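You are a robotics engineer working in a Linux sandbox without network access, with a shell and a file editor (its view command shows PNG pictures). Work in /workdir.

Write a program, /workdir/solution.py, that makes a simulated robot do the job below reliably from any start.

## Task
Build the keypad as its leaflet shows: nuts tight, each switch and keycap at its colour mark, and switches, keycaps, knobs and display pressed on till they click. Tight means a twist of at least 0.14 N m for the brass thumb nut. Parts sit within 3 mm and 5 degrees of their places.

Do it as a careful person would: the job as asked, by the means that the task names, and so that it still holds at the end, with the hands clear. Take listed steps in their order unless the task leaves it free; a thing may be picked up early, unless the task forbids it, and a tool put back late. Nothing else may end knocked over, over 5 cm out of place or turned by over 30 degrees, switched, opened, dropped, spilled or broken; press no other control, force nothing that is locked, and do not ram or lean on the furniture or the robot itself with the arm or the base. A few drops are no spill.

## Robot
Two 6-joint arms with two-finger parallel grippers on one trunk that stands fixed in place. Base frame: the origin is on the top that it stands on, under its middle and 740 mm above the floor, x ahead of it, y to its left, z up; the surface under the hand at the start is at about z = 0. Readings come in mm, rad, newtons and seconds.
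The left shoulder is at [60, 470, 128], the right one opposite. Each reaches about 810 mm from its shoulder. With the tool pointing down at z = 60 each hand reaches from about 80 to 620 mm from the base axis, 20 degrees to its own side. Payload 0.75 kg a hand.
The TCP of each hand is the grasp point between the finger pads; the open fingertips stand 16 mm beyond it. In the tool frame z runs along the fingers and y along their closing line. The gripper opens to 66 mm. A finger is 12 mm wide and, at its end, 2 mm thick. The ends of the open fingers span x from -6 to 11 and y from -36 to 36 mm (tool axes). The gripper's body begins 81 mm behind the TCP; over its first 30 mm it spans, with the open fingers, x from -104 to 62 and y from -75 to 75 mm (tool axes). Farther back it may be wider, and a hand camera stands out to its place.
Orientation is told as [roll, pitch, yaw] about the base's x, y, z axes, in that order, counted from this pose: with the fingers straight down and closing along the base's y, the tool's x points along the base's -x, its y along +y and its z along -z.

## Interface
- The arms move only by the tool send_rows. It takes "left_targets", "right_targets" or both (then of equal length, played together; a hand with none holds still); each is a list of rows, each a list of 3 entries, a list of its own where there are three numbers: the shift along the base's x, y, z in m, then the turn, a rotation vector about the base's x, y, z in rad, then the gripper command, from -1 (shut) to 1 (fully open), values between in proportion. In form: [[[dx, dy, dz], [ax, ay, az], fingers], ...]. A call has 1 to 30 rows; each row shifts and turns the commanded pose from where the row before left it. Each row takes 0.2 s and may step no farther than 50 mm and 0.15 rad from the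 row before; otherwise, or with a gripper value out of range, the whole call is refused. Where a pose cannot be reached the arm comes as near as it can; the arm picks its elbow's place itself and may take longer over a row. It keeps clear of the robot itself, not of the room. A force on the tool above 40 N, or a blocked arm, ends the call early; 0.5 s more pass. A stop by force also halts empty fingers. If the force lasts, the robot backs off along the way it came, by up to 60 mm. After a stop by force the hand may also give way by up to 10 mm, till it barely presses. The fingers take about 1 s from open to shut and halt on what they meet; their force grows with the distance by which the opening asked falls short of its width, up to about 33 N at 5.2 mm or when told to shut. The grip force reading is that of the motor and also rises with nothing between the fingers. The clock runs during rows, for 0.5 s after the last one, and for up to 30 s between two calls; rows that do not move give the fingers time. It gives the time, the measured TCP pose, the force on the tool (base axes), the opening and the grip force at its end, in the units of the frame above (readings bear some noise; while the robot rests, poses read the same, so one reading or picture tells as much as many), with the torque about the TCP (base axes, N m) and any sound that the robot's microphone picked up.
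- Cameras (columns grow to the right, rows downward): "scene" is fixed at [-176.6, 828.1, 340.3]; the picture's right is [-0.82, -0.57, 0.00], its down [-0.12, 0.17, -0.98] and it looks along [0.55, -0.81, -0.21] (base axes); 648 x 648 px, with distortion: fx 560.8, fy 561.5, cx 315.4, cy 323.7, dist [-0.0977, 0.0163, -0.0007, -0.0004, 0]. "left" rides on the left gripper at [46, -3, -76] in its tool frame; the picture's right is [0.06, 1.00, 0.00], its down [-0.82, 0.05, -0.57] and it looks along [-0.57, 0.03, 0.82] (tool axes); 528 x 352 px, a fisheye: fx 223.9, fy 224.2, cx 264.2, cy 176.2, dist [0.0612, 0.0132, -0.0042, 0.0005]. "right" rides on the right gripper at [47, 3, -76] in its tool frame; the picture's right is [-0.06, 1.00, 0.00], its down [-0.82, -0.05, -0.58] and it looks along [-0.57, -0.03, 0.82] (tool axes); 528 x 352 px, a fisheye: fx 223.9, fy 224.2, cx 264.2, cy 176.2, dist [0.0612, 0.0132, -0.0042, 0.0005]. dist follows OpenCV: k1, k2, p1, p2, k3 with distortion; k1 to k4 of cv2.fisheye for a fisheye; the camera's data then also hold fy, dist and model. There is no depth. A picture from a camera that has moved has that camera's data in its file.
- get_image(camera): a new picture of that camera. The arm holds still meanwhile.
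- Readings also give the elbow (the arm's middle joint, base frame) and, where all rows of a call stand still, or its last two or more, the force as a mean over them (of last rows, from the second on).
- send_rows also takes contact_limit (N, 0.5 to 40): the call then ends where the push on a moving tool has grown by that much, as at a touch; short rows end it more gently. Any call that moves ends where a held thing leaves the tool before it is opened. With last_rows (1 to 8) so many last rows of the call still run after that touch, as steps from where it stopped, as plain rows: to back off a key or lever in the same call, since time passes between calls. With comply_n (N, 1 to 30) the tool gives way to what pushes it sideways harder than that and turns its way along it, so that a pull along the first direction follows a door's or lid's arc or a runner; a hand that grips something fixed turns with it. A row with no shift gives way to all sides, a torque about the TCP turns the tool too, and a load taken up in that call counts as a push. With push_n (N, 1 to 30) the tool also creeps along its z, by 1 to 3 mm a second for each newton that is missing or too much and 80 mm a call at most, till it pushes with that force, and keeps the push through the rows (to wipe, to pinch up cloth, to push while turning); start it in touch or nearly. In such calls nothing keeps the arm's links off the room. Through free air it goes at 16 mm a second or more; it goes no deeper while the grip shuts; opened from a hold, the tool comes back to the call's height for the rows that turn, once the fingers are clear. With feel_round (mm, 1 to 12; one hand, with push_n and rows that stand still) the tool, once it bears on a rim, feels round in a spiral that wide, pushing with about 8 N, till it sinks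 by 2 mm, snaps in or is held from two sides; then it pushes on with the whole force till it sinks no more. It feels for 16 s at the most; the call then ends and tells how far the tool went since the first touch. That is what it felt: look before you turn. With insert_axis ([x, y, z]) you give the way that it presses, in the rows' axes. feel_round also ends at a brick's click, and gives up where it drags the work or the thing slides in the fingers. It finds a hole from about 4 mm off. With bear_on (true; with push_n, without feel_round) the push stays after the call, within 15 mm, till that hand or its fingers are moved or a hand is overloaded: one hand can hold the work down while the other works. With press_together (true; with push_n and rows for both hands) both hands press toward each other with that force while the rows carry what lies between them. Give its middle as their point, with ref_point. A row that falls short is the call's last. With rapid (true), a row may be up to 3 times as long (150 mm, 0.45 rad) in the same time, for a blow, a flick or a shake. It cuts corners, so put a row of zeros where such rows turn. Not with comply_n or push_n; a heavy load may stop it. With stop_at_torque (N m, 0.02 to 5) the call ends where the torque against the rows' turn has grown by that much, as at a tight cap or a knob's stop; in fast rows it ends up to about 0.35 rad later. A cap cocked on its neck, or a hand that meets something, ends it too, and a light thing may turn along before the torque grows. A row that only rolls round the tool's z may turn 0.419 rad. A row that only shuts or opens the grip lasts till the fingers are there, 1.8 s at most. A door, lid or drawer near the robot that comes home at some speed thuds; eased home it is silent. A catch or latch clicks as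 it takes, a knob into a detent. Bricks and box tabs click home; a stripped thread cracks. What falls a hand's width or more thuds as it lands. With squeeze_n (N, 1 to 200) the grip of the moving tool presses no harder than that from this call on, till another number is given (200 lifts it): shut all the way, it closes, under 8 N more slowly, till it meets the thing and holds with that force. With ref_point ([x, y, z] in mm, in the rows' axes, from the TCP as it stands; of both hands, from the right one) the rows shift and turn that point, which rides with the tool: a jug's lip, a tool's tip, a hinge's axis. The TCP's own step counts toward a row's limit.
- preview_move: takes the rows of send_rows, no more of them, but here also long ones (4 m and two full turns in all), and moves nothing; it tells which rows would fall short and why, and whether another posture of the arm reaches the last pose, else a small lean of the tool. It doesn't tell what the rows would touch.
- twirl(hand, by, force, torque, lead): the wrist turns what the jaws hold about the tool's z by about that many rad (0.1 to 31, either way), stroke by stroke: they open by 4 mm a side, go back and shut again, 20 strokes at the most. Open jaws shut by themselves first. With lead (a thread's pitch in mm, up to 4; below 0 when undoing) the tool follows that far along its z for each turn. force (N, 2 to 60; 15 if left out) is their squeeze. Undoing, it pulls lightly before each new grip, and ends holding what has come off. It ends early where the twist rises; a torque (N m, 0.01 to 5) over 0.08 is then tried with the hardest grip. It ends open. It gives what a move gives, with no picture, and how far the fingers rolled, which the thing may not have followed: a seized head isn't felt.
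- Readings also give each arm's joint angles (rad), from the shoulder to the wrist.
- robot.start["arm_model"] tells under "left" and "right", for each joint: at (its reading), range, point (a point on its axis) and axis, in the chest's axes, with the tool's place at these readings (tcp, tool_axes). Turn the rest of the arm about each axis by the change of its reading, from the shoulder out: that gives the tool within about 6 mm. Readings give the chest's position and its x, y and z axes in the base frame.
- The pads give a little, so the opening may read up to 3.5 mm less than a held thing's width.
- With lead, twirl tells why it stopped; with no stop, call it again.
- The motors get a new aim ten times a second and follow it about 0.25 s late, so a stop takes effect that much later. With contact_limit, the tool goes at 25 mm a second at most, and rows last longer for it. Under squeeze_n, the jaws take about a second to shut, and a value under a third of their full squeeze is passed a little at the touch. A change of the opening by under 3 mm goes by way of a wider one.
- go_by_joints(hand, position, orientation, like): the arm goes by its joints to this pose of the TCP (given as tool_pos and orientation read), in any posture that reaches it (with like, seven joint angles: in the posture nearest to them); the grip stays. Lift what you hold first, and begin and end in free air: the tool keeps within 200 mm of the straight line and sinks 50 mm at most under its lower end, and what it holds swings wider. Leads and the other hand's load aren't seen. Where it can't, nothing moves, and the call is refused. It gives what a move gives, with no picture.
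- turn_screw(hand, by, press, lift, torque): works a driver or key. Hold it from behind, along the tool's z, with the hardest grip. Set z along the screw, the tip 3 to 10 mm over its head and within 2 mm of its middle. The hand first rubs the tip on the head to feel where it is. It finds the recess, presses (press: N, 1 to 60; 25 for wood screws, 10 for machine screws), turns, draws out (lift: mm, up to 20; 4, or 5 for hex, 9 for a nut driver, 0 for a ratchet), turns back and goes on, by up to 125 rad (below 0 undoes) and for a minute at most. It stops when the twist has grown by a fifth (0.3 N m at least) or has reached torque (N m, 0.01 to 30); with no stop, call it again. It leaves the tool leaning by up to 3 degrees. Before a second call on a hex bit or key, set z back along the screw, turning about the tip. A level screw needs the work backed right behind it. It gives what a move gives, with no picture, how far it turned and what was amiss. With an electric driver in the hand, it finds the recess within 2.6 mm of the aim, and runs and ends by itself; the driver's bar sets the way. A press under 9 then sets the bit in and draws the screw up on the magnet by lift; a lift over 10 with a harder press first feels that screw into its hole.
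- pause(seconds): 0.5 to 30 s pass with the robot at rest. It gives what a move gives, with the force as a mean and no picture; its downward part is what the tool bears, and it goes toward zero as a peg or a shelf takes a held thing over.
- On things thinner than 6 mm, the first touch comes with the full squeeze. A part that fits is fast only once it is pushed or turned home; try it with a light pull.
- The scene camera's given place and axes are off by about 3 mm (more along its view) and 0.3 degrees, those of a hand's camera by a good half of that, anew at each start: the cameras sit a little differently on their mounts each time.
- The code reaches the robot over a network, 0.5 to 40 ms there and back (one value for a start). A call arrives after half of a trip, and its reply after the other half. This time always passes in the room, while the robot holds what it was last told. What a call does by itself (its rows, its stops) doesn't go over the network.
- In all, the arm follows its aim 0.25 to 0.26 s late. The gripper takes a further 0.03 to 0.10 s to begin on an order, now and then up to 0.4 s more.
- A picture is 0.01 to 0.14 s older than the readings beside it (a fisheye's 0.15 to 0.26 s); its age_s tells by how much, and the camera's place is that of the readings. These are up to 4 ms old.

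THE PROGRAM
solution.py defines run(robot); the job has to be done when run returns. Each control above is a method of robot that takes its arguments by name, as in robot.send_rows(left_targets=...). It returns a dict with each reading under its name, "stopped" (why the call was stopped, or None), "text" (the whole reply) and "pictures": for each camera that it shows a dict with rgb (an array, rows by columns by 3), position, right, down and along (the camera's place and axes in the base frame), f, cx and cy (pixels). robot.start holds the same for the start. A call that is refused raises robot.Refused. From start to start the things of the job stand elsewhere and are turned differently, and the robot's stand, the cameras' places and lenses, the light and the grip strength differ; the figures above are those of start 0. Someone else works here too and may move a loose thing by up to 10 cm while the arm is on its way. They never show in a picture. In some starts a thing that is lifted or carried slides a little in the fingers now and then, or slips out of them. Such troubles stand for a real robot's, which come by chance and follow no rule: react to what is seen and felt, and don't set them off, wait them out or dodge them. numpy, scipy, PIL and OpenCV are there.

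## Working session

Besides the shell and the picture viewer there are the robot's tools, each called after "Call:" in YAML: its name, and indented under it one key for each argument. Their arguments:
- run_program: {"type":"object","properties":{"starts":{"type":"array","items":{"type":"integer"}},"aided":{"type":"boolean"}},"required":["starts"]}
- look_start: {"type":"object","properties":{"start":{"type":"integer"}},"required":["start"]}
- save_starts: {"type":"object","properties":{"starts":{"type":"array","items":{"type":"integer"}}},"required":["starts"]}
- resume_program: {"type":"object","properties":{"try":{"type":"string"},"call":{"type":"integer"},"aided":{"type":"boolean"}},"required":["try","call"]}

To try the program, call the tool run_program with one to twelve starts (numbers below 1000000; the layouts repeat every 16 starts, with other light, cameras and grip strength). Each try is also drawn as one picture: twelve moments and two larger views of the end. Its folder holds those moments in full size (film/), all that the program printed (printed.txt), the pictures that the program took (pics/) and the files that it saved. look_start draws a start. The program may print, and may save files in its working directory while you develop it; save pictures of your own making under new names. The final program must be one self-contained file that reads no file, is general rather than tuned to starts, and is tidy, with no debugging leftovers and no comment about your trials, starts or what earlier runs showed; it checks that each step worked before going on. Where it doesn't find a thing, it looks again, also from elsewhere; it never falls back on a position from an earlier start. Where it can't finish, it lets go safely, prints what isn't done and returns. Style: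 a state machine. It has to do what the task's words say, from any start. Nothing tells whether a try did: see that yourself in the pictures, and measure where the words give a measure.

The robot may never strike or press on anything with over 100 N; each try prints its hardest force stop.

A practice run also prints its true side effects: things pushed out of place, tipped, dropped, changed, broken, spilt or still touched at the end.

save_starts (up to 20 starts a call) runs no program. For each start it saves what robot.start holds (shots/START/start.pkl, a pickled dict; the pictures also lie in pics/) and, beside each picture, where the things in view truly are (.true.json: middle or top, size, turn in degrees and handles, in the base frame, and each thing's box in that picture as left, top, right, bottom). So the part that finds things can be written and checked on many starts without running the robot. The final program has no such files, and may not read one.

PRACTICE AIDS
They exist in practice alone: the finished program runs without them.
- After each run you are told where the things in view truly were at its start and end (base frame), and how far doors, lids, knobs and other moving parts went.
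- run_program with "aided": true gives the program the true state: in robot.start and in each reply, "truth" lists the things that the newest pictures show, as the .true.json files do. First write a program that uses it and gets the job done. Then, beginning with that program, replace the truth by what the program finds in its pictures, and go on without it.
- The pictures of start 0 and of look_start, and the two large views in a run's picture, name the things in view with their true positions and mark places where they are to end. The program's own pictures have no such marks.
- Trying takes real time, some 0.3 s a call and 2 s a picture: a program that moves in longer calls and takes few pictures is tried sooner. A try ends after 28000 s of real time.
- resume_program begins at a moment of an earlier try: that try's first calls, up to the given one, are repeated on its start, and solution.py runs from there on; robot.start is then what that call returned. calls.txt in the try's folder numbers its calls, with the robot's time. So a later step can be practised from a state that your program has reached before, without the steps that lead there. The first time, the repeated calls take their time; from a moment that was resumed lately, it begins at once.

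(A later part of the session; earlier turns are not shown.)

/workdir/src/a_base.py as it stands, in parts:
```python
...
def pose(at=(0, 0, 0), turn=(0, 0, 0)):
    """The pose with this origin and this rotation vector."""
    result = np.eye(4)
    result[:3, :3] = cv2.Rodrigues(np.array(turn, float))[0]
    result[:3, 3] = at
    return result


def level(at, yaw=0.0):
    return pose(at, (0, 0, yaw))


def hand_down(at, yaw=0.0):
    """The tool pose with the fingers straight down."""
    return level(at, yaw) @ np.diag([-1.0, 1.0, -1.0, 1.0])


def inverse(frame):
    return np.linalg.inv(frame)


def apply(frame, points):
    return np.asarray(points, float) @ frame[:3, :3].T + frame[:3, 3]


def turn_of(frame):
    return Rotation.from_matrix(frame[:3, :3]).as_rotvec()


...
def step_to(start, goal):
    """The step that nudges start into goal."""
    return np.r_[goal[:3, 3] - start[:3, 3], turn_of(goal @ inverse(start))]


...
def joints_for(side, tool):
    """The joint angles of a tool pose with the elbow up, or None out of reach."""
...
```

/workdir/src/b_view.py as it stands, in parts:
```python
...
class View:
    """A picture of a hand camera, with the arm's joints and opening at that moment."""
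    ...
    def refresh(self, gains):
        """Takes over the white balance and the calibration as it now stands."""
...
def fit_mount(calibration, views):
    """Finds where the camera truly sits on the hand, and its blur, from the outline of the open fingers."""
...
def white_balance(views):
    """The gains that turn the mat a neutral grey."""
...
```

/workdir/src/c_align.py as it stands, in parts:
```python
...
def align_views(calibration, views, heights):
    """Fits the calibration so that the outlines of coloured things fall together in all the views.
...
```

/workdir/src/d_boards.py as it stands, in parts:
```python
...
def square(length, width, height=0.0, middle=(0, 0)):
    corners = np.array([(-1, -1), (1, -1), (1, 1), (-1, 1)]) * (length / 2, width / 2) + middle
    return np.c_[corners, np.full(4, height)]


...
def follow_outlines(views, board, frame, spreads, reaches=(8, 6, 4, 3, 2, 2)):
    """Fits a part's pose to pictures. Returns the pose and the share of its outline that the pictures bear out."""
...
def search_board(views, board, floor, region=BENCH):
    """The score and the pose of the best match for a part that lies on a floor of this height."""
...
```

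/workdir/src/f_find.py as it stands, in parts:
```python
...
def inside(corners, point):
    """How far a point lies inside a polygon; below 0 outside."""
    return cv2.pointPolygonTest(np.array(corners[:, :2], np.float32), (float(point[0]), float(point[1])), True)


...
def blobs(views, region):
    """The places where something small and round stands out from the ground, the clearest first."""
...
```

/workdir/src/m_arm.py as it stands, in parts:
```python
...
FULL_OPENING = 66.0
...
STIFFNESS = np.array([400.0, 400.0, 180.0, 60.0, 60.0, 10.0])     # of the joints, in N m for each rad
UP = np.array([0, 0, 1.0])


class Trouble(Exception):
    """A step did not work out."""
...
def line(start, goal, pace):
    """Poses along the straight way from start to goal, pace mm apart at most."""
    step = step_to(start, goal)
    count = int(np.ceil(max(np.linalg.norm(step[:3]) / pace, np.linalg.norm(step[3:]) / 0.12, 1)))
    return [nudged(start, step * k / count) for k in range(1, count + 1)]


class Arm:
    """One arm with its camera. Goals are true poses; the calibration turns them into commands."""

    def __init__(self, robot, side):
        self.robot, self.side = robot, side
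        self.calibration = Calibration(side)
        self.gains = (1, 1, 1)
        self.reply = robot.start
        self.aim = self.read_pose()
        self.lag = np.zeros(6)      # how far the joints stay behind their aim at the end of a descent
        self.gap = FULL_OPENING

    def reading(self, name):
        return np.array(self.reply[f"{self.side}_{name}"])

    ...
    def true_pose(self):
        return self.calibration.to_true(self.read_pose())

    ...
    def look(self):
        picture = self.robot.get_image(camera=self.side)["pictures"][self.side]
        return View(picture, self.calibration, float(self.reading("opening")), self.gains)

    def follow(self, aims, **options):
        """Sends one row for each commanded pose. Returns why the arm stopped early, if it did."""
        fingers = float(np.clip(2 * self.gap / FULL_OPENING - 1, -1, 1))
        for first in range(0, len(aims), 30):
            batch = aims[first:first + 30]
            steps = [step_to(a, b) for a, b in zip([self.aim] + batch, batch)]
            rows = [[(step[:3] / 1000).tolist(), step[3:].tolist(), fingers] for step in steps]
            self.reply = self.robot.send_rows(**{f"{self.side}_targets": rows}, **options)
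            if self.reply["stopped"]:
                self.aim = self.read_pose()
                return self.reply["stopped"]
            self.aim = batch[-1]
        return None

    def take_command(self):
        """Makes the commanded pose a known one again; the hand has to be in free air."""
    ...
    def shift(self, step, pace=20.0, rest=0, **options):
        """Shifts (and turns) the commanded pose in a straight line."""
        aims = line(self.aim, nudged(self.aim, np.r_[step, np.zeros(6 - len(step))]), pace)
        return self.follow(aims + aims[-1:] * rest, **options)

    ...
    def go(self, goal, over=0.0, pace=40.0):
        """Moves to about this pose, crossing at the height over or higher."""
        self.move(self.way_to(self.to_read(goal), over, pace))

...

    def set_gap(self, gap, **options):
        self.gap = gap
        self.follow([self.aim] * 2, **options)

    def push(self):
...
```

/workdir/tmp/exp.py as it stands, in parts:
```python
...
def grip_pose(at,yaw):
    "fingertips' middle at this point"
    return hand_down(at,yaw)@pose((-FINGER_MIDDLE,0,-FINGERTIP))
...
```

```bash
cd /workdir; python3 - <<'E'
import re
s=open('src/m_arm.py').read()
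s=s.replace('''class Arm:
    """One arm''','''def grip_pose(at, yaw=0.0, lean=0.0):
    """The tool pose that has the middle of the fingertips at this point, leaning about their closing line."""
    return hand_down(at, yaw) @ pose(turn=(0, lean, 0)) @ pose((-FINGER_MIDDLE, 0, -FINGERTIP))


def strain(side, tool):
    """How near a tool pose comes to the arm's limits and to the room: 0 when easy, above 1 when not to be used."""
    joints = joints_for(side, tool)
    if joints is None:
        return 100.0
    body = apply(tool, GRIPPER_BODY)
    span = np.linalg.norm(apply(tool, (0, 0, -WRIST_TO_TCP)) - SHOULDERS[side])
    elbow = abs(SHOULDERS[side][1] + 300 * np.sin(joints[1]) * np.sin(joints[0]))
    to_feet = min(np.linalg.norm(body[:, :2] - middle, axis=1).min() - radius for middle, radius in FEET)
    room = np.array([(598 - span) / 45, (2.95 - abs(joints[5])) / 0.6, (2.15 - joints[4]) / 0.2, (3.0 - joints[2]) / 0.3,
                     (SIDE_WALL - 15 - elbow) / 40, (SIDE_WALL - np.abs(body[:, 1]).max()) / 30,
                     (body[:, 2].min() - 28) / 15, (to_feet + 15) / 30, (LEAFLETS - body[:, 0].max()) / 50])
    return float(np.sum(np.maximum(1 - room, 0) ** 2))


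class Arm:
    """One arm''')
s=s.replace('''UP = np.array([0, 0, 1.0])
''','''UP = np.array([0, 0, 1.0])
GRIPPER_BODY = np.array([(x, sign * y, -81) for x, y in ((-104, 25), (-25, 75), (25, 75), (62, 25)) for sign in (1, -1)])
SIDE_WALL, LEAFLETS = 615.0, 575.0      # the y and the x that the hand's body has to stay within
''')
s=s.replace('''        self.gap = FULL_OPENING

''','''        self.gap = FULL_OPENING
        self.sounds = ""

''')
s=s.replace('''rows}, **options)
            if self.reply["stopped"]:''','''rows}, **options)
            self.sounds += "".join(row for row in self.reply["text"].splitlines() if row.startswith("heard"))
            if self.reply["stopped"]:''')
s=s.replace('''    def set_gap(self, gap, **options):
        self.gap = gap
        self.follow([self.aim] * 2, **options)
''','''    def set_gap(self, gap, squeeze=200):
        self.gap = gap
        self.follow([self.aim] * 2, squeeze_n=squeeze)

    def holds(self, width, tolerance=2.0):
        return self.gap == 0 and abs(self.reading("opening") - width) < tolerance

    def roll(self, by, step=0.41, **options):
        """Turns the tool about its own axis. Returns why it stopped early, if it did."""
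        count = int(np.ceil(abs(by) / step))
        aims = [self.aim @ level((0, 0, 0), by * k / count) for k in range(1, count + 1)]
        return self.follow(aims + aims[-1:], **options)
''')
open('src/m_arm.py','w').write(s)
E
cat > src/n_survey.py <<'E'


# ---------------------------------------------------------------- looking over the bench

# Where each hand looks from, as x, y, z and yaw.
SURVEYS = {
    "left": [(400, 290, 150, 0), (290, 290, 150, 0), (300, 290, 90, 1.57), (380, 250, 90, 0.3), (400, 130, 150, 0),
             (330, 250, 100, -1.57), (330, 100, 150, -1.57), (280, 20, 130, -1.57), (200, 120, 150, -1.57),
             (250, 280, 100, -2.9), (250, 100, 130, -0.5), (300, 400, 150, 0)],
    "right": [(330, -430, 150, 0), (400, -300, 150, 0), (400, -150, 150, 0), (300, -30, 150, 0.6),
              (330, -60, 130, 1.57), (230, -60, 150, 1.57), (230, -170, 150, 1.57), (230, -300, 150, 1.57),
              (260, -420, 150, 1.57), (250, -330, 100, 2.9), (200, -170, 100, 2.9), (300, -250, 80, 1.57),
              (320, -220, 80, 0), (330, -300, 80, -1.57), (200, -250, 150, -1.57), (260, -480, 150, -1.57)]}
# The height at which each hand sees things of a strong colour, and how unsure that is.
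COLOUR_HEIGHTS = {
    "left": {"pink": (22, 1), "orange": (25, 2), "green": (16, 8)},
    "right": {"red": (13, 3), "yellow": (13, 2), "green": (13, 3), "blue": (13, 3), "orange": (25, 2), "purple": (12, 3)}}


def look_from(arm, stops):
    """Takes a picture from each stop, with the fingers open."""
    arm.gap, views = FULL_OPENING, []
    for *at, yaw in stops:
        arm.go(hand_down(at, yaw), over=75)
        views.append(arm.look())
    return views


def calibrate(arm):
    """Looks over the arm's side of the bench and fits the calibration to the pictures, which it returns."""
    arm.take_command()
    views = look_from(arm, SURVEYS[arm.side])
    fit_mount(arm.calibration, views)
    arm.gains = white_balance(views)
    for view in views:
        view.refresh(arm.gains)
    align_views(arm.calibration, views, COLOUR_HEIGHTS[arm.side])
    for view in views:
        view.refresh(arm.gains)
    return views


def viewpoints(arm, at, height=35.0):
    """Tool poses for a close look at this point, the easiest first."""
    options = [(grip_pose(at + height * UP, yaw, lean), lean) for yaw in np.arange(12) * np.pi / 6 for lean in (0, 0.25, 0.5)]
    costs = [strain(arm.side, tool) + lean + 0.01 * np.linalg.norm(turn_of(tool @ inverse(arm.aim))) for tool, lean in options]
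    return [options[index][0] for index in np.argsort(costs) if costs[index] < 1.5]
E
cat > tmp/harness.py <<'E'
# dev harness: exec'd inside solution.py during development
exec(open('/workdir/tmp/dev.py').read())
import re,traceback
LOG=open('log.txt','w')
def log(*a): print(*a,file=LOG,flush=True)
def start_no(): return int(os.getcwd().split('start')[-1].split('_')[0])
def text(r): return ' '.join(l for l in r['text'].split('\n') if not re.match(r'(left_|right_|chest|time:|stops so far|hardest press|(left|right) joints allow)',l)).strip()[:200]
def ps(F): return '%s %s'%(F[:3,3].round(1),np.degrees(Rotation.from_matrix(F[:3,:3]).as_euler('xyz')).round(1))
class Spy:
    def __init__(s,robot): s.r=robot;s.start=robot.start;s.n=0;s.truth={};s.Refused=robot.Refused;s.last=None;s.time=0;s.tag=''
    def __getattr__(s,name):
        f=getattr(s.r,name)
        def call(**k):
            r=f(**k);s.n+=1;s.last=r;s.time=r.get('time',s.time)
            for t in r.get('truth') or []: s.truth[t['name']]=t
            if name!='get_image' and text(r): log('  #%d'%s.n,name,{a:b for a,b in k.items() if a.startswith('stop')} or '','|',text(r))
            return r
        return call
def _look(a):
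    r=a.robot.get_image(camera=a.side);p=r['pictures'][a.side]
    d=dict(h=a.side,pic=p,tag=a.robot.tag,op=float(a.reading('opening')),truth=r.get('truth'),cal=a.calibration.values.copy(),mount=a.calibration.mount,gains=a.gains,blur=a.calibration.blur)
    os.makedirs('rec',exist_ok=True);pickle.dump(d,open('rec/%04d.pkl'%a.robot.n,'wb'))
    v=View(p,a.calibration,float(a.reading('opening')),a.gains);v.n=a.robot.n;return v
Arm.look=_look
E
cat > solution.py <<'E'
exec(open('/workdir/tmp/harness.py').read())
def run(robot):
    robot=Spy(robot);R=Arm(robot,'right');robot.tag='survey';V=calibrate(R)
    pickle.dump(dict(cal=R.calibration.values,mount=R.calibration.mount,blur=R.calibration.blur,gains=R.gains),open('cal_right.pkl','wb'))
    sc,F=search_board(V,CASE,8,np.array([(60,-250),(560,250)]));F,q=follow_outlines(V,CASE,F,[5,5,2,.003,.003,.05])
    B=[at for at in blobs(V,np.array([(-20,-600),(500,-20)])) if inside(apply(F,square(244,70)),at)<-6][:22]
    B.sort(key=lambda at:np.arctan2(at[1]+470,at[0]-60));pickle.dump(B,open('B.pkl','wb'));log('cpu',time.process_time())
    for i,at in enumerate(B):
        P=viewpoints(R,at)
        if not P: log(i,at,'no viewpoint');continue
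        Q=[p for p in P if np.linalg.norm(apply(p,(46,0,-76))-apply(P[0],(46,0,-76)))>60][:1]
        for k,p in enumerate(P[:1]+Q):
            robot.tag=(i,k)
            try:
                R.go(p,over=70);R.look();log(i,k,at.round(),'strain %.2f'%strain('right',p),ps(p@hand_down((0,0,0))),'miss',step_to(R.true_pose(),p)[:3].round(1),R.reading('contact_force'))
            except Trouble as e: log(i,k,at,e);R.shift((0,0,40));R.take_command()
    R.go(hand_down((260,-480,150),-1.57),over=100)
E
python3 - <<'E'
exec(open('/workdir/tmp/dev.py').read())
class A: side='right';aim=hand_down((300,-300,100))
for at in [(99,-360),(41,-315),(36,-263),(39,-140),(100,-51),(99,-39),(175,-382),(205,-470),(402,-521),(476,-418),(452,-64),(300,-250)]:
    P=viewpoints(A,np.array([*at,12.]));print(at,len(P),[(np.degrees(Rotation.from_matrix((p@hand_down((0,0,0)))[:3,:3]).as_euler('xyz')).round().tolist(),round(strain('right',p),2)) for p in P[:2]])
E
```

```text
(99, -360) 4 [([0.0, 29.0, 60.0], 0.03), ([0.0, 29.0, 90.0], 0.09)]
(41, -315) 11 [([0.0, 14.0, 90.0], 0.0), ([-0.0, 14.0, 120.0], 0.0)]
(36, -263) 30 [([0.0, 0.0, 60.0], 0.01), ([0.0, 0.0, 30.0], 0.01)]
(39, -140) 27 [([0.0, 0.0, -30.0], 0.0), ([0.0, 0.0, 60.0], 0.0)]
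(100, -51) 13 [([0.0, 14.0, -30.0], 0.0), ([0.0, 14.0, 0.0], 0.07)]
(99, -39) 14 [([0.0, 14.0, -30.0], 0.05), ([0.0, 14.0, 0.0], 0.16)]
(175, -382) 13 [([0.0, 14.0, 30.0], 0.02), ([0.0, 14.0, 60.0], 0.1)]
(205, -470) 13 [([0.0, 14.0, 0.0], 0.0), ([0.0, 14.0, 30.0], 0.13)]
(402, -521) 25 [([0.0, 0.0, 60.0], 0.0), ([0.0, 0.0, 90.0], 0.0)]
(476, -418) 28 [([0.0, 0.0, 150.0], 0.13), ([0.0, 14.0, 150.0], 0.0)]
(452, -64) 25 [([0.0, 14.0, -90.0], 0.0), ([0.0, 14.0, 180.0], 0.0)]
(300, -250) 36 [([0.0, 0.0, 0.0], 0.0), ([0.0, 0.0, 30.0], 0.0)]
```

Call:
run_program:
  starts: [16,17,18,19,20,21,23,24,27,28,29,30]
  aided: true

```text
start 16: the program ran to its end; ended at 163 s after 114 calls; force stops 0; side effects: none; picture: runs/025_start16/film.png
truly, at the start (base frame, mm): keypad case middle [257.0, 10.0, 20.0], turned -90.0 degrees; keypad circuit board middle [464.0, 153.0, 17.0], turned 87.0 degrees; damper frame middle [329.0, 290.0, 22.0], turned -90.0 degrees; switch plate middle [392.0, 290.0, 21.0], turned -90.0 degrees; brass thumb nut middle [365.0, -165.0, 15.0], turned -90.0 degrees; brass thumb nut middle [365.0, -217.0, 15.0], turned -90.0 degrees; red key switch middle [136.0, -331.0, 7.0], turned -86.0 degrees; brown key switch middle [166.0, -148.0, 7.0], turned 0.0 degrees; blue key switch middle [208.0, -363.0, 15.0], turned -7.0 degrees; white key switch middle [222.0, -270.0, 15.0], turned -177.0 degrees; green key switch middle [253.0, -343.0, 15.0], turned -90.0 degrees; yellow key switch middle [124.0, -172.0, 7.0], turned -45.0 degrees; red keycap middle [284.0, -199.0, 13.0], turned 176.0 degrees; brown keycap middle [296.0, -340.0, 13.0], turned -124.0 degrees; blue keycap middle [307.0, -250.0, 13.0], turned -90.0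 degrees; white keycap middle [323.0, -445.0, 5.0], turned 9.0 degrees
truly, at the end (base frame, mm): keypad case middle [257.0, 10.0, 20.0], turned -90.0 degrees; keypad circuit board middle [464.0, 153.0, 17.0], turned 87.0 degrees; damper frame middle [329.0, 290.0, 22.0], turned -90.0 degrees; switch plate middle [392.0, 290.0, 21.0], turned -90.0 degrees; brass thumb nut middle [365.0, -165.0, 15.0], turned -90.0 degrees; brass thumb nut middle [365.0, -217.0, 15.0], turned -90.0 degrees; red key switch middle [136.0, -331.0, 7.0], turned -86.0 degrees; brown key switch middle [166.0, -148.0, 7.0], turned 0.0 degrees; blue key switch middle [208.0, -363.0, 15.0], turned -7.0 degrees; white key switch middle [222.0, -270.0, 15.0], turned -177.0 degrees; green key switch middle [253.0, -343.0, 15.0], turned -90.0 degrees; yellow key switch middle [124.0, -172.0, 7.0], turned -45.0 degrees; red keycap middle [284.0, -199.0, 13.0], turned 176.0 degrees; brown keycap middle [296.0, -340.0, 13.0], turned -124.0 degrees; blue keycap middle [307.0, -250.0, 13.0], turned -90.0 degrees; white keycap middle [323.0, -445.0, 5.0], turned 9.0 degrees

start 17: the program ran to its end; ended at 167 s after 116 calls; force stops 0; side effects: none; picture: runs/025_start17/film.png
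truly, at the start (base frame, mm): keypad case middle [347.0, -48.0, 20.0], turned -7.0 degrees; keypad circuit board middle [250.0, 273.0, 29.0], turned -90.0 degrees; damper frame middle [331.0, 273.0, 22.0], turned -90.0 degrees; switch plate middle [394.0, 273.0, 21.0], turned -90.0 degrees; brass thumb nut middle [432.0, -207.0, 15.0], turned 145.0 degrees; brass thumb nut middle [388.0, -248.0, 15.0], turned 25.0 degrees; red key switch middle [276.0, -328.0, 15.0], turned 142.0 degrees; brown key switch middle [237.0, -167.0, 15.0], turned 10.0 degrees; blue key switch middle [96.0, -301.0, 7.0], turned -165.0 degrees; white key switch middle [215.0, -279.0, 15.0], turned -101.0 degrees; green key switch middle [99.0, -360.0, 7.0], turned 45.0 degrees; yellow key switch middle [207.0, -200.0, 15.0], turned -48.0 degrees; red keycap middle [323.0, -228.0, 13.0], turned 2.0 degrees; brown keycap middle [309.0, -364.0, 13.0], turned -90.0 degrees; blue keycap middle [309.0, -267.0, 13.0], turned -90.0 degrees; white keycap middle [355.0, -489.0, 5.0], turned 80.0 degrees
truly, at the end (base frame, mm): keypad case middle [347.0, -48.0, 20.0], turned -7.0 degrees; keypad circuit board middle [250.0, 273.0, 29.0], turned -90.0 degrees; damper frame middle [331.0, 273.0, 22.0], turned -90.0 degrees; switch plate middle [394.0, 273.0, 21.0], turned -90.0 degrees; brass thumb nut middle [432.0, -207.0, 15.0], turned 145.0 degrees; brass thumb nut middle [388.0, -248.0, 15.0], turned 25.0 degrees; red key switch middle [276.0, -328.0, 15.0], turned 142.0 degrees; brown key switch middle [237.0, -167.0, 15.0], turned 10.0 degrees; blue key switch middle [96.0, -301.0, 7.0], turned -165.0 degrees; white key switch middle [215.0, -279.0, 15.0], turned -101.0 degrees; green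 key switch middle [99.0, -360.0, 7.0], turned 45.0 degrees; yellow key switch middle [207.0, -200.0, 15.0], turned -48.0 degrees; red keycap middle [323.0, -228.0, 13.0], turned 2.0 degrees; brown keycap middle [390.0, -401.0, 13.0], turned -77.0 degrees; blue keycap middle [309.0, -267.0, 13.0], turned -90.0 degrees; white keycap middle [355.0, -489.0, 5.0], turned 80.0 degrees

start 18: the program crashed; ended at 159 s after 115 calls; force stops 1, the hardest at 46 N; side effects: none; picture: runs/025_start18/film.png
truly, at the start (base frame, mm): keypad case middle [275.0, 1.0, 20.0], turned -88.0 degrees; keypad circuit board middle [256.0, 281.0, 29.0], turned -88.0 degrees; damper frame middle [337.0, 284.0, 22.0], turned -88.0 degrees; switch plate middle [401.0, 286.0, 21.0], turned -88.0 degrees; brass thumb nut middle [405.0, -168.0, 15.0], turned 97.0 degrees; brass thumb nut middle [391.0, -222.0, 15.0], turned -88.0 degrees; red key switch middle [229.0, -314.0, 15.0], turned 103.0 degrees; brown key switch middle [176.0, -125.0, 7.0], turned 34.0 degrees; blue key switch middle [41.0, -315.0, 7.0], turned -144.0 degrees; white key switch middle [87.0, -187.0, 7.0], turned -8.0 degrees; green key switch middle [284.0, -352.0, 15.0], turned -88.0 degrees; yellow key switch middle [198.0, -198.0, 7.0], turned 116.0 degrees; red keycap middle [320.0, -170.0, 13.0], turned -101.0 degrees; brown keycap middle [338.0, -354.0, 13.0], turned -88.0 degrees; blue keycap middle [301.0, -269.0, 13.0], turned -39.0 degrees; white keycap middle [215.0, -483.0, 5.0], turned -72.0 degrees
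truly, at the end (base frame, mm): keypad case middle [275.0, 1.0, 20.0], turned -88.0 degrees; keypad circuit board middle [256.0, 281.0, 29.0], turned -88.0 degrees; damper frame middle [337.0, 284.0, 22.0], turned -88.0 degrees; switch plate middle [401.0, 286.0, 21.0], turned -88.0 degrees; brass thumb nut middle [405.0, -168.0, 15.0], turned 97.0 degrees; brass thumb nut middle [391.0, -222.0, 15.0], turned -88.0 degrees; red key switch middle [252.0, -409.0, 15.0], turned 104.0 degrees; brown key switch middle [176.0, -125.0, 7.0], turned 34.0 degrees; blue key switch middle [41.0, -315.0, 7.0], turned -144.0 degrees; white key switch middle [87.0, -187.0, 7.0], turned -8.0 degrees; green key switch middle [284.0, -352.0, 15.0], turned -88.0 degrees; yellow key switch middle [198.0, -198.0, 7.0], turned 116.0 degrees; red keycap middle [320.0, -170.0, 13.0], turned -101.0 degrees; brown keycap middle [338.0, -354.0, 13.0], turned -88.0 degrees; blue keycap middle [301.0, -269.0, 13.0], turned -39.0 degrees; white keycap middle [215.0, -483.0, 5.0], turned -72.0 degrees
Traceback (most recent call last):
  File "solution.py", line 17, in run
    R.go(hand_down((260,-480,150),-1.57),over=100)
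    ~~~~^^^^^^^^^^^^^^^^^^^^^^^^^^^^^^^^^^^^^^^^^^
  File "/workdir/src/m_arm.py", line 151, in go
    self.move(self.way_to(self.to_read(goal), over, pace))
    ~~~~~~~~~^^^^^^^^^^^^^^^^^^^^^^^^^^^^^^^^^^^^^^^^^^^^^
  File "/workdir/src/m_arm.py", line 114, in move
    raise Trouble(f"the {self.side} arm was stopped on its way: {stopped}")
<run_path>.Trouble: the right arm was stopped on its way: stopped in row 3 (right hand): the force on the tool passed its limit at 46 N (the readings are from after the stop) (hand on the robot's body); the commanded pose is now the measured one

start 19: the program ran to its end; ended at 156 s after 116 calls; force stops 0; side effects: none; picture: runs/025_start19/film.png
truly, at the start (base frame, mm): keypad case middle [427.0, 59.0, 20.0], turned -77.0 degrees; keypad circuit board middle [248.0, 290.0, 29.0], turned -90.0 degrees; damper frame middle [329.0, 290.0, 22.0], turned -90.0 degrees; switch plate middle [392.0, 290.0, 21.0], turned -90.0 degrees; brass thumb nut middle [388.0, -111.0, 15.0], turned 173.0 degrees; brass thumb nut middle [431.0, -200.0, 15.0], turned 64.0 degrees; red key switch middle [267.0, -272.0, 15.0], turned -69.0 degrees; brown key switch middle [234.0, -145.0, 15.0], turned -156.0 degrees; blue key switch middle [253.0, -390.0, 15.0], turned -90.0 degrees; white key switch middle [220.0, -242.0, 15.0], turned -159.0 degrees; green key switch middle [186.0, -335.0, 15.0], turned 176.0 degrees; yellow key switch middle [245.0, -190.0, 15.0], turned 17.0 degrees; red keycap middle [307.0, -201.0, 13.0], turned -90.0 degrees; brown keycap middle [331.0, -355.0, 13.0], turned -91.0 degrees; blue keycap middle [307.0, -250.0, 13.0], turned -90.0 degrees; white keycap middle [288.0, -424.0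, 11.0], turned 165.0 degrees
truly, at the end (base frame, mm): keypad case middle [427.0, 59.0, 20.0], turned -77.0 degrees; keypad circuit board middle [248.0, 290.0, 29.0], turned -90.0 degrees; damper frame middle [329.0, 290.0, 22.0], turned -90.0 degrees; switch plate middle [392.0, 290.0, 21.0], turned -90.0 degrees; brass thumb nut middle [388.0, -111.0, 15.0], turned 173.0 degrees; brass thumb nut middle [431.0, -200.0, 15.0], turned 64.0 degrees; red key switch middle [267.0, -272.0, 15.0], turned -69.0 degrees; brown key switch middle [234.0, -145.0, 15.0], turned -156.0 degrees; blue key switch middle [253.0, -390.0, 15.0], turned -90.0 degrees; white key switch middle [220.0, -242.0, 15.0], turned -159.0 degrees; green key switch middle [186.0, -335.0, 15.0], turned 176.0 degrees; yellow key switch middle [245.0, -190.0, 15.0], turned 17.0 degrees; red keycap middle [307.0, -201.0, 13.0], turned -90.0 degrees; brown keycap middle [331.0, -355.0, 13.0], turned -91.0 degrees; blue keycap middle [307.0, -250.0, 13.0], turned -90.0 degrees; white keycap middle [288.0, -424.0, 11.0], turned 165.0 degrees

start 20: the program ran to its end; ended at 159 s after 117 calls; force stops 0; side effects: none; picture: runs/025_start20/film.png
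truly, at the start (base frame, mm): keypad case middle [288.0, 9.0, 19.0], turned -5.0 degrees; keypad circuit board middle [279.0, 287.0, 29.0], turned -92.0 degrees; damper frame middle [360.0, 284.0, 22.0], turned -92.0 degrees; switch plate middle [423.0, 282.0, 21.0], turned -92.0 degrees; brass thumb nut middle [417.0, -147.0, 15.0], turned 44.0 degrees; brass thumb nut middle [377.0, -224.0, 15.0], turned -92.0 degrees; red key switch middle [235.0, -300.0, 15.0], turned -6.0 degrees; brown key switch middle [221.0, -156.0, 15.0], turned -142.0 degrees; blue key switch middle [213.0, -400.0, 15.0], turned -20.0 degrees; white key switch middle [180.0, -230.0, 7.0], turned -12.0 degrees; green key switch middle [185.0, -349.0, 8.0], turned 97.0 degrees; yellow key switch middle [203.0, -194.0, 15.0], turned -149.0 degrees; red keycap middle [320.0, -206.0, 13.0], turned -92.0 degrees; brown keycap middle [314.0, -351.0, 13.0], turned -92.0 degrees; blue keycap middle [318.0, -254.0, 13.0], turned -92.0 degrees; white keycap middle [277.0, -382.0, 13.0], turned -102.0 degrees
truly, at the end (base frame, mm): keypad case middle [288.0, 9.0, 19.0], turned -5.0 degrees; keypad circuit board middle [279.0, 287.0, 29.0], turned -92.0 degrees; damper frame middle [360.0, 284.0, 22.0], turned -92.0 degrees; switch plate middle [423.0, 282.0, 21.0], turned -92.0 degrees; brass thumb nut middle [417.0, -147.0, 15.0], turned 44.0 degrees; brass thumb nut middle [377.0, -224.0, 15.0], turned -92.0 degrees; red key switch middle [235.0, -300.0, 15.0], turned -6.0 degrees; brown key switch middle [221.0, -156.0, 15.0], turned -142.0 degrees; blue key switch middle [213.0, -400.0, 15.0], turned -20.0 degrees; white key switch middle [180.0, -230.0, 7.0], turned -12.0 degrees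; green key switch middle [185.0, -349.0, 8.0], turned 97.0 degrees; yellow key switch middle [203.0, -194.0, 15.0], turned -149.0 degrees; red keycap middle [320.0, -206.0, 13.0], turned -92.0 degrees; brown keycap middle [314.0, -351.0, 13.0], turned -92.0 degrees; blue keycap middle [318.0, -254.0, 13.0], turned -92.0 degrees; white keycap middle [277.0, -382.0, 13.0], turned -102.0 degrees

start 21: the program ran to its end; ended at 165 s after 118 calls; force stops 0; side effects: none; picture: runs/025_start21/film.png
truly, at the start (base frame, mm): keypad case middle [231.0, -15.0, 20.0], turned 152.0 degrees; keypad circuit board middle [198.0, 290.0, 29.0], turned -90.0 degrees; damper frame middle [279.0, 290.0, 22.0], turned -90.0 degrees; switch plate middle [342.0, 290.0, 21.0], turned -90.0 degrees; brass thumb nut middle [360.0, -168.0, 15.0], turned -109.0 degrees; brass thumb nut middle [411.0, -218.0, 15.0], turned -177.0 degrees; red key switch middle [203.0, -296.0, 15.0], turned -90.0 degrees; brown key switch middle [203.0, -155.0, 15.0], turned -90.0 degrees; blue key switch middle [221.0, -399.0, 15.0], turned 47.0 degrees; white key switch middle [180.0, -265.0, 15.0], turned 8.0 degrees; green key switch middle [195.0, -350.0, 15.0], turned 177.0 degrees; yellow key switch middle [238.0, -185.0, 15.0], turned -106.0 degrees; red keycap middle [298.0, -181.0, 13.0], turned 71.0 degrees; brown keycap middle [257.0, -347.0, 13.0], turned -90.0 degrees; blue keycap middle [257.0, -250.0, 13.0], turned -90.0 degrees; white keycap middle [285.0, -430.0, 9.0], turned -57.0 degrees
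truly, at the end (base frame, mm): keypad case middle [231.0, -15.0, 20.0], turned 152.0 degrees; keypad circuit board middle [198.0, 290.0, 29.0], turned -90.0 degrees; damper frame middle [279.0, 290.0, 22.0], turned -90.0 degrees; switch plate middle [342.0, 290.0, 21.0], turned -90.0 degrees; brass thumb nut middle [360.0, -168.0, 15.0], turned -109.0 degrees; brass thumb nut middle [411.0, -218.0, 15.0], turned -177.0 degrees; red key switch middle [203.0, -296.0, 15.0], turned -90.0 degrees; brown key switch middle [203.0, -155.0, 15.0], turned -90.0 degrees; blue key switch middle [221.0, -399.0, 15.0], turned 47.0 degrees; white key switch middle [180.0, -265.0, 15.0], turned 8.0 degrees; green key switch middle [195.0, -350.0, 15.0], turned 177.0 degrees; yellow key switch middle [238.0, -185.0, 15.0], turned -106.0 degrees; red keycap middle [298.0, -181.0, 13.0], turned 71.0 degrees; brown keycap middle [257.0, -347.0, 13.0], turned -90.0 degrees; blue keycap middle [257.0, -250.0, 13.0], turned -90.0 degrees; white keycap middle [285.0, -430.0, 9.0], turned -57.0 degrees

start 23: the program ran to its end; ended at 184 s after 122 calls; force stops 0; side effects: none; picture: runs/025_start23/film.png
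truly, at the start (base frame, mm): keypad case middle [257.0, 10.0, 20.0], turned -90.0 degrees; keypad circuit board middle [486.0, 79.0, 17.0], turned -98.0 degrees; damper frame middle [329.0, 290.0, 22.0], turned -90.0 degrees; switch plate middle [392.0, 290.0, 21.0], turned -90.0 degrees; brass thumb nut middle [348.0, -130.0, 15.0], turned 45.0 degrees; brass thumb nut middle [365.0, -217.0, 15.0], turned -90.0 degrees; red key switch middle [174.0, -260.0, 7.0], turned -178.0 degrees; brown key switch middle [99.0, -39.0, 7.0], turned -41.0 degrees; blue key switch middle [227.0, -411.0, 15.0], turned -160.0 degrees; white key switch middle [216.0, -240.0, 15.0], turned -13.0 degrees; green key switch middle [241.0, -332.0, 15.0], turned 64.0 degrees; yellow key switch middle [204.0, -164.0, 15.0], turned -136.0 degrees; red keycap middle [294.0, -209.0, 13.0], turned 35.0 degrees; brown keycap middle [326.0, -339.0, 13.0], turned 68.0 degrees; blue keycap middle [307.0, -250.0, 13.0], turned -90.0 degrees; white keycap middle [326.0, -398.0, 13.0], turned 178.0 degrees
truly, at the end (base frame, mm): keypad case middle [257.0, 10.0, 20.0], turned -90.0 degrees; keypad circuit board middle [486.0, 79.0, 17.0], turned -98.0 degrees; damper frame middle [329.0, 290.0, 22.0], turned -90.0 degrees; switch plate middle [392.0, 290.0, 21.0], turned -90.0 degrees; brass thumb nut middle [348.0, -130.0, 15.0], turned 45.0 degrees; brass thumb nut middle [365.0, -217.0, 15.0], turned -90.0 degrees; red key switch middle [174.0, -260.0, 7.0], turned -178.0 degrees; brown key switch middle [99.0, -39.0, 7.0], turned -41.0 degrees; blue key switch middle [227.0, -411.0, 15.0], turned -160.0 degrees; white key switch middle [216.0, -240.0, 15.0], turned -13.0 degrees;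 green key switch middle [241.0, -332.0, 15.0], turned 64.0 degrees; yellow key switch middle [204.0, -164.0, 15.0], turned -136.0 degrees; red keycap middle [294.0, -209.0, 13.0], turned 35.0 degrees; brown keycap middle [326.0, -339.0, 13.0], turned 68.0 degrees; blue keycap middle [307.0, -250.0, 13.0], turned -90.0 degrees; white keycap middle [326.0, -398.0, 13.0], turned 178.0 degrees

start 24: the program ran to its end; ended at 172 s after 120 calls; force stops 0; side effects: none; picture: runs/025_start24/film.png
truly, at the start (base frame, mm): keypad case middle [411.0, 25.0, 20.0], turned 91.0 degrees; keypad circuit board middle [248.0, 290.0, 29.0], turned -90.0 degrees; damper frame middle [329.0, 290.0, 22.0], turned -90.0 degrees; switch plate middle [393.0, 290.0, 21.0], turned -90.0 degrees; brass thumb nut middle [412.0, -149.0, 15.0], turned -32.0 degrees; brass thumb nut middle [389.0, -231.0, 15.0], turned -108.0 degrees; red key switch middle [241.0, -309.0, 15.0], turned -72.0 degrees; brown key switch middle [157.0, -57.0, 7.0], turned -66.0 degrees; blue key switch middle [206.0, -442.0, 7.0], turned -85.0 degrees; white key switch middle [271.0, -253.0, 15.0], turned 30.0 degrees; green key switch middle [250.0, -389.0, 15.0], turned 136.0 degrees; yellow key switch middle [218.0, -160.0, 15.0], turned -57.0 degrees; red keycap middle [287.0, -189.0, 13.0], turned 65.0 degrees; brown keycap middle [307.0, -347.0, 13.0], turned -90.0 degrees; blue keycap middle [341.0, -247.0, 13.0], turned 102.0 degrees; white keycap middle [293.0, -419.0, 13.0], turned -55.0 degrees
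truly, at the end (base frame, mm): keypad case middle [411.0, 25.0, 20.0], turned 91.0 degrees; keypad circuit board middle [248.0, 290.0, 29.0], turned -90.0 degrees; damper frame middle [329.0, 290.0, 22.0], turned -90.0 degrees; switch plate middle [393.0, 290.0, 21.0], turned -90.0 degrees; brass thumb nut middle [412.0, -149.0, 15.0], turned -32.0 degrees; brass thumb nut middle [389.0, -231.0, 15.0], turned -108.0 degrees; red key switch middle [241.0, -309.0, 15.0], turned -72.0 degrees; brown key switch middle [157.0, -57.0, 7.0], turned -66.0 degrees; blue key switch middle [206.0, -442.0, 7.0], turned -85.0 degrees; white key switch middle [271.0, -253.0, 15.0], turned 30.0 degrees; green key switch middle [250.0, -389.0, 15.0], turned 136.0 degrees; yellow key switch middle [218.0, -160.0, 15.0], turned -57.0 degrees; red keycap middle [287.0, -189.0, 13.0], turned 65.0 degrees; brown keycap middle [307.0, -347.0, 13.0], turned -90.0 degrees; blue keycap middle [341.0, -247.0, 13.0], turned 102.0 degrees; white keycap middle [293.0, -419.0, 13.0], turned -55.0 degrees

start 27: the program ran to its end; ended at 154 s after 115 calls; force stops 1, the hardest at 40 N; side effects: none; picture: runs/025_start27/film.png
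truly, at the start (base frame, mm): keypad case middle [402.0, -40.0, 20.0], turned -150.0 degrees; keypad circuit board middle [266.0, 287.0, 29.0], turned -90.0 degrees; damper frame middle [347.0, 287.0, 22.0], turned -90.0 degrees; switch plate middle [410.0, 287.0, 21.0], turned -90.0 degrees; brass thumb nut middle [384.0, -168.0, 15.0], turned -90.0 degrees; brass thumb nut middle [377.0, -229.0, 15.0], turned 76.0 degrees; red key switch middle [273.0, -299.0, 15.0], turned -90.0 degrees; brown key switch middle [100.0, -51.0, 7.0], turned -128.0 degrees; blue key switch middle [175.0, -382.0, 7.0], turned -3.0 degrees; white key switch middle [165.0, -185.0, 7.0], turned -78.0 degrees; green key switch middle [36.0, -263.0, 7.0], turned -17.0 degrees; yellow key switch middle [39.0, -140.0, 7.0], turned 6.0 degrees; red keycap middle [327.0, -205.0, 13.0], turned -90.0 degrees; brown keycap middle [307.0, -347.0, 13.0], turned 43.0 degrees; blue keycap middle [327.0, -253.0, 13.0], turned -90.0 degrees; white keycap middle [327.0, -399.0, 13.0], turned -90.0 degrees
truly, at the end (base frame, mm): keypad case middle [402.0, -40.0, 20.0], turned -150.0 degrees; keypad circuit board middle [266.0, 287.0, 29.0], turned -90.0 degrees; damper frame middle [347.0, 287.0, 22.0], turned -90.0 degrees; switch plate middle [410.0, 287.0, 21.0], turned -90.0 degrees; brass thumb nut middle [384.0, -168.0, 15.0], turned -90.0 degrees; brass thumb nut middle [377.0, -229.0, 15.0], turned 76.0 degrees; red key switch middle [273.0, -299.0, 15.0], turned -90.0 degrees; brown key switch middle [100.0, -51.0, 7.0], turned -128.0 degrees; blue key switch middle [175.0, -382.0, 7.0], turned -3.0 degrees; white key switch middle [165.0, -185.0, 7.0], turned -78.0 degrees; green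 key switch middle [36.0, -263.0, 7.0], turned -17.0 degrees; yellow key switch middle [39.0, -140.0, 7.0], turned 6.0 degrees; red keycap middle [327.0, -205.0, 13.0], turned -90.0 degrees; brown keycap middle [307.0, -347.0, 13.0], turned 43.0 degrees; blue keycap middle [327.0, -253.0, 13.0], turned -90.0 degrees; white keycap middle [327.0, -399.0, 13.0], turned -90.0 degrees

start 28: the program ran to its end; ended at 160 s after 116 calls; force stops 0; side effects: none; picture: runs/025_start28/film.png
truly, at the start (base frame, mm): keypad case middle [374.0, 2.0, 20.0], turned -10.0 degrees; keypad circuit board middle [248.0, 290.0, 29.0], turned -90.0 degrees; damper frame middle [329.0, 290.0, 22.0], turned -90.0 degrees; switch plate middle [393.0, 290.0, 21.0], turned -90.0 degrees; brass thumb nut middle [394.0, -149.0, 15.0], turned -34.0 degrees; brass thumb nut middle [363.0, -194.0, 15.0], turned -101.0 degrees; red key switch middle [211.0, -283.0, 15.0], turned 177.0 degrees; brown key switch middle [203.0, -132.0, 15.0], turned 27.0 degrees; blue key switch middle [232.0, -419.0, 15.0], turned -116.0 degrees; white key switch middle [200.0, -250.0, 15.0], turned -24.0 degrees; green key switch middle [209.0, -337.0, 15.0], turned -139.0 degrees; yellow key switch middle [173.0, -176.0, 8.0], turned 6.0 degrees; red keycap middle [307.0, -201.0, 13.0], turned -90.0 degrees; brown keycap middle [310.0, -337.0, 13.0], turned -10.0 degrees; blue keycap middle [307.0, -250.0, 13.0], turned -90.0 degrees; white keycap middle [342.0, -442.0, 5.0], turned 149.0 degrees
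truly, at the end (base frame, mm): keypad case middle [374.0, 2.0, 20.0], turned -10.0 degrees; keypad circuit board middle [248.0, 290.0, 29.0], turned -90.0 degrees; damper frame middle [329.0, 290.0, 22.0], turned -90.0 degrees; switch plate middle [393.0, 290.0, 21.0], turned -90.0 degrees; brass thumb nut middle [394.0, -149.0, 15.0], turned -34.0 degrees; brass thumb nut middle [363.0, -194.0, 15.0], turned -101.0 degrees; red key switch middle [211.0, -283.0, 15.0], turned 177.0 degrees; brown key switch middle [203.0, -132.0, 15.0], turned 27.0 degrees; blue key switch middle [232.0, -419.0, 15.0], turned -116.0 degrees; white key switch middle [200.0, -250.0, 15.0], turned -24.0 degrees; green key switch middle [209.0, -337.0, 15.0], turned -139.0 degrees; yellow key switch middle [173.0, -176.0, 8.0], turned 6.0 degrees; red keycap middle [307.0, -201.0, 13.0], turned -90.0 degrees; brown keycap middle [310.0, -337.0, 13.0], turned -10.0 degrees; blue keycap middle [307.0, -250.0, 13.0], turned -90.0 degrees; white keycap middle [342.0, -442.0, 5.0], turned 149.0 degrees

start 29: the program ran to its end; ended at 169 s after 116 calls; force stops 0; side effects: none; picture: runs/025_start29/film.png
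truly, at the start (base frame, mm): keypad case middle [204.0, -45.0, 19.0], turned -180.0 degrees; keypad circuit board middle [248.0, 290.0, 29.0], turned -90.0 degrees; damper frame middle [329.0, 290.0, 22.0], turned -90.0 degrees; switch plate middle [392.0, 290.0, 21.0], turned -90.0 degrees; brass thumb nut middle [356.0, -130.0, 15.0], turned 153.0 degrees; brass thumb nut middle [365.0, -217.0, 15.0], turned -90.0 degrees; red key switch middle [169.0, -303.0, 8.0], turned 102.0 degrees; brown key switch middle [261.0, -134.0, 15.0], turned 170.0 degrees; blue key switch middle [148.0, -361.0, 7.0], turned -177.0 degrees; white key switch middle [232.0, -248.0, 15.0], turned 27.0 degrees; green key switch middle [228.0, -371.0, 15.0], turned 144.0 degrees; yellow key switch middle [186.0, -179.0, 15.0], turned 111.0 degrees; red keycap middle [307.0, -201.0, 13.0], turned -90.0 degrees; brown keycap middle [283.0, -332.0, 13.0], turned 89.0 degrees; blue keycap middle [307.0, -250.0, 13.0], turned -90.0 degrees; white keycap middle [206.0, -469.0, 5.0], turned -64.0 degrees
truly, at the end (base frame, mm): keypad case middle [204.0, -45.0, 19.0], turned -180.0 degrees; keypad circuit board middle [248.0, 290.0, 29.0], turned -90.0 degrees; damper frame middle [329.0, 290.0, 22.0], turned -90.0 degrees; switch plate middle [392.0, 290.0, 21.0], turned -90.0 degrees; brass thumb nut middle [356.0, -130.0, 15.0], turned 153.0 degrees; brass thumb nut middle [365.0, -217.0, 15.0], turned -90.0 degrees; red key switch middle [169.0, -303.0, 8.0], turned 102.0 degrees; brown key switch middle [261.0, -134.0, 15.0], turned 170.0 degrees; blue key switch middle [148.0, -361.0, 7.0], turned -177.0 degrees; white key switch middle [232.0, -248.0, 15.0], turned 27.0 degrees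; green key switch middle [228.0, -371.0, 15.0], turned 144.0 degrees; yellow key switch middle [186.0, -179.0, 15.0], turned 111.0 degrees; red keycap middle [307.0, -201.0, 13.0], turned -90.0 degrees; brown keycap middle [283.0, -332.0, 13.0], turned 89.0 degrees; blue keycap middle [307.0, -250.0, 13.0], turned -90.0 degrees; white keycap middle [206.0, -469.0, 5.0], turned -64.0 degrees

start 30: the program ran to its end; ended at 158 s after 116 calls; force stops 0; side effects: none; picture: runs/025_start30/film.png
truly, at the start (base frame, mm): keypad case middle [282.0, -21.0, 19.0], turned 172.0 degrees; keypad circuit board middle [151.0, 175.0, 9.0], turned -90.0 degrees; damper frame middle [329.0, 290.0, 22.0], turned -90.0 degrees; switch plate middle [392.0, 290.0, 21.0], turned -90.0 degrees; brass thumb nut middle [400.0, -176.0, 15.0], turned -178.0 degrees; brass thumb nut middle [365.0, -217.0, 15.0], turned -90.0 degrees; red key switch middle [256.0, -278.0, 15.0], turned 14.0 degrees; brown key switch middle [168.0, -155.0, 8.0], turned 125.0 degrees; blue key switch middle [268.0, -383.0, 15.0], turned -50.0 degrees; white key switch middle [223.0, -249.0, 15.0], turned 19.0 degrees; green key switch middle [122.0, -358.0, 7.0], turned 54.0 degrees; yellow key switch middle [177.0, -215.0, 7.0], turned 161.0 degrees; red keycap middle [327.0, -187.0, 13.0], turned -2.0 degrees; brown keycap middle [307.0, -347.0, 13.0], turned -90.0 degrees; blue keycap middle [307.0, -250.0, 13.0], turned -90.0 degrees; white keycap middle [333.0, -381.0, 13.0], turned -114.0 degrees
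truly, at the end (base frame, mm): keypad case middle [282.0, -21.0, 19.0], turned 172.0 degrees; keypad circuit board middle [151.0, 175.0, 9.0], turned -90.0 degrees; damper frame middle [329.0, 290.0, 22.0], turned -90.0 degrees; switch plate middle [392.0, 290.0, 21.0], turned -90.0 degrees; brass thumb nut middle [400.0, -176.0, 15.0], turned -178.0 degrees; brass thumb nut middle [365.0, -217.0, 15.0], turned -90.0 degrees; red key switch middle [256.0, -278.0, 15.0], turned 14.0 degrees; brown key switch middle [168.0, -155.0, 8.0], turned 125.0 degrees; blue key switch middle [268.0, -383.0, 15.0], turned -50.0 degrees; white key switch middle [223.0, -249.0, 15.0], turned 19.0 degrees; green key switch middle [122.0, -358.0, 7.0], turned 54.0 degrees; yellow key switch middle [177.0, -215.0, 7.0], turned 161.0 degrees; red keycap middle [327.0, -187.0, 13.0], turned -2.0 degrees; brown keycap middle [307.0, -347.0, 13.0], turned -90.0 degrees; blue keycap middle [307.0, -250.0, 13.0], turned -90.0 degrees; white keycap middle [333.0, -381.0, 13.0], turned -114.0 degrees
```

```bash
cd /workdir
grep -B2 -A1 "#" runs/025_start18/log.txt runs/025_start27/log.txt -h | cut -c1-250; grep -h "cpu\|no view" runs/025_*/log.txt | tr '\n' ';'
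```

```text
19 0 [  38. -314.   12.] strain 0.00 [  38.5 -306.1   61.8] [ 0.  14.3 90. ] miss [-2.2  2.1  0.6] [-0.2  1.8  0.5]
20 0 [  44. -360.   12.] strain 0.10 [  44.5 -349.2   59.5] [ 0.  28.6 90. ] miss [ 0.8  0.5 -0.5] [-0.5  3.   2.3]
  #113 send_rows  | right hand out of reach, approached as far as the arm can: row 4 (row 4: the arm would meet the robot's body; short by 16.0 mm and 0.14 rad)
21 0 [  -5. -380.   12.] strain 0.07 [ -10.4 -370.1   59.5] [  0.   28.6 120. ] miss [-29.  -13.9  -9.2] [ 2.1  5.1 -2.5]
  #115 send_rows  | stopped in row 3 (right hand): the force on the tool passed its limit at 46 N (the readings are from after the stop) (hand on the robot's body); the commanded pose is now the measured one
--
  #8 send_rows  | right hand out of reach, approached as far as the arm can: row 4 (row 4: the arm would meet the other arm; short by 30.0 mm and 0.122 rad)
  #12 send_rows  | right hand out of reach, approached as far as the arm can: row 2 (row 2: the arm would meet the other arm; short by 24.0 mm and 0.0 rad)
cpu 7.623797362
  #34 send_rows  | stopped in row 6 (right hand): the force on the tool passed its limit at 40 N (the readings are from after the stop); the commanded pose is now the measured one
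0 0 [ 175. -522.   12.] the right arm was stopped on its way: stopped in row 6 (right hand): the force on the tool passed its limit at 40 N (the readings are from after the stop); the commanded pose is now the measured one
--
9 1 [ 378. -226.   12.] strain 0.00 [ 379.2 -223.5   63.2] [ 0.  0. 60.] miss [0.1 3.4 2.7] [ 0.3 -0.2  1.9]
10 0 [ 176. -380.   12.] strain 0.00 [ 182.9 -375.8   61.8] [ 0.  14.3 30. ] miss [0.8 1.  0.6] [1.2 0.2 0. ]
  #75 send_rows  | right hand out of reach, approached as far as the arm can: row 3 (row 3: the arm would meet the robot's body; short by 8.0 mm and 0.07 rad)
11 0 [ 151. -399.   12.] strain 0.03 [ 160.4 -393.6   59.5] [ 0.  28.6 30. ] miss [ -3.8  -3.1 -12. ] [-0.2  0.2 -0.3]
--
17 0 [ 168. -184.   12.] strain 0.00 [ 169.2 -187.5   63.2] [  0.   0. -60.] miss [ -6.5  -2.2 -11.5] [ 1.3  1.5 -0.4]
17 1 [ 168. -184.   12.] strain 0.00 [ 170.5 -182.8   63.2] [ 0.  0. 30.] miss [ -6.2  -2.9 -12.9] [-0.3 -0.2  1. ]
  #101 send_rows  | right hand out of reach, approached as far as the arm can: row 9 (row 9: the arm would meet the robot's body; short by 15.0 mm and 0.052 rad)
18 0 [  92. -370.   12.] strain 0.33 [  97.9 -361.1   59.5] [ 0.  28.6 60. ] miss [-12.  -17.8 -29.6] [0.8 2.2 0. ]
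cpu 8.706956242;0 [   8.5 -576.    12. ] no viewpoint;cpu 9.643995043;cpu 7.681952681;cpu 7.508368302;cpu 9.191376813;0 [  10.  -577.5   12. ] no viewpoint;cpu 8.850389571;cpu 7.724302818;cpu 9.478654228;cpu 7.623797362;cpu 8.850956911;0 [   7. -573.   12.] no viewpoint;cpu 8.648703454;cpu 9.61529955;
```

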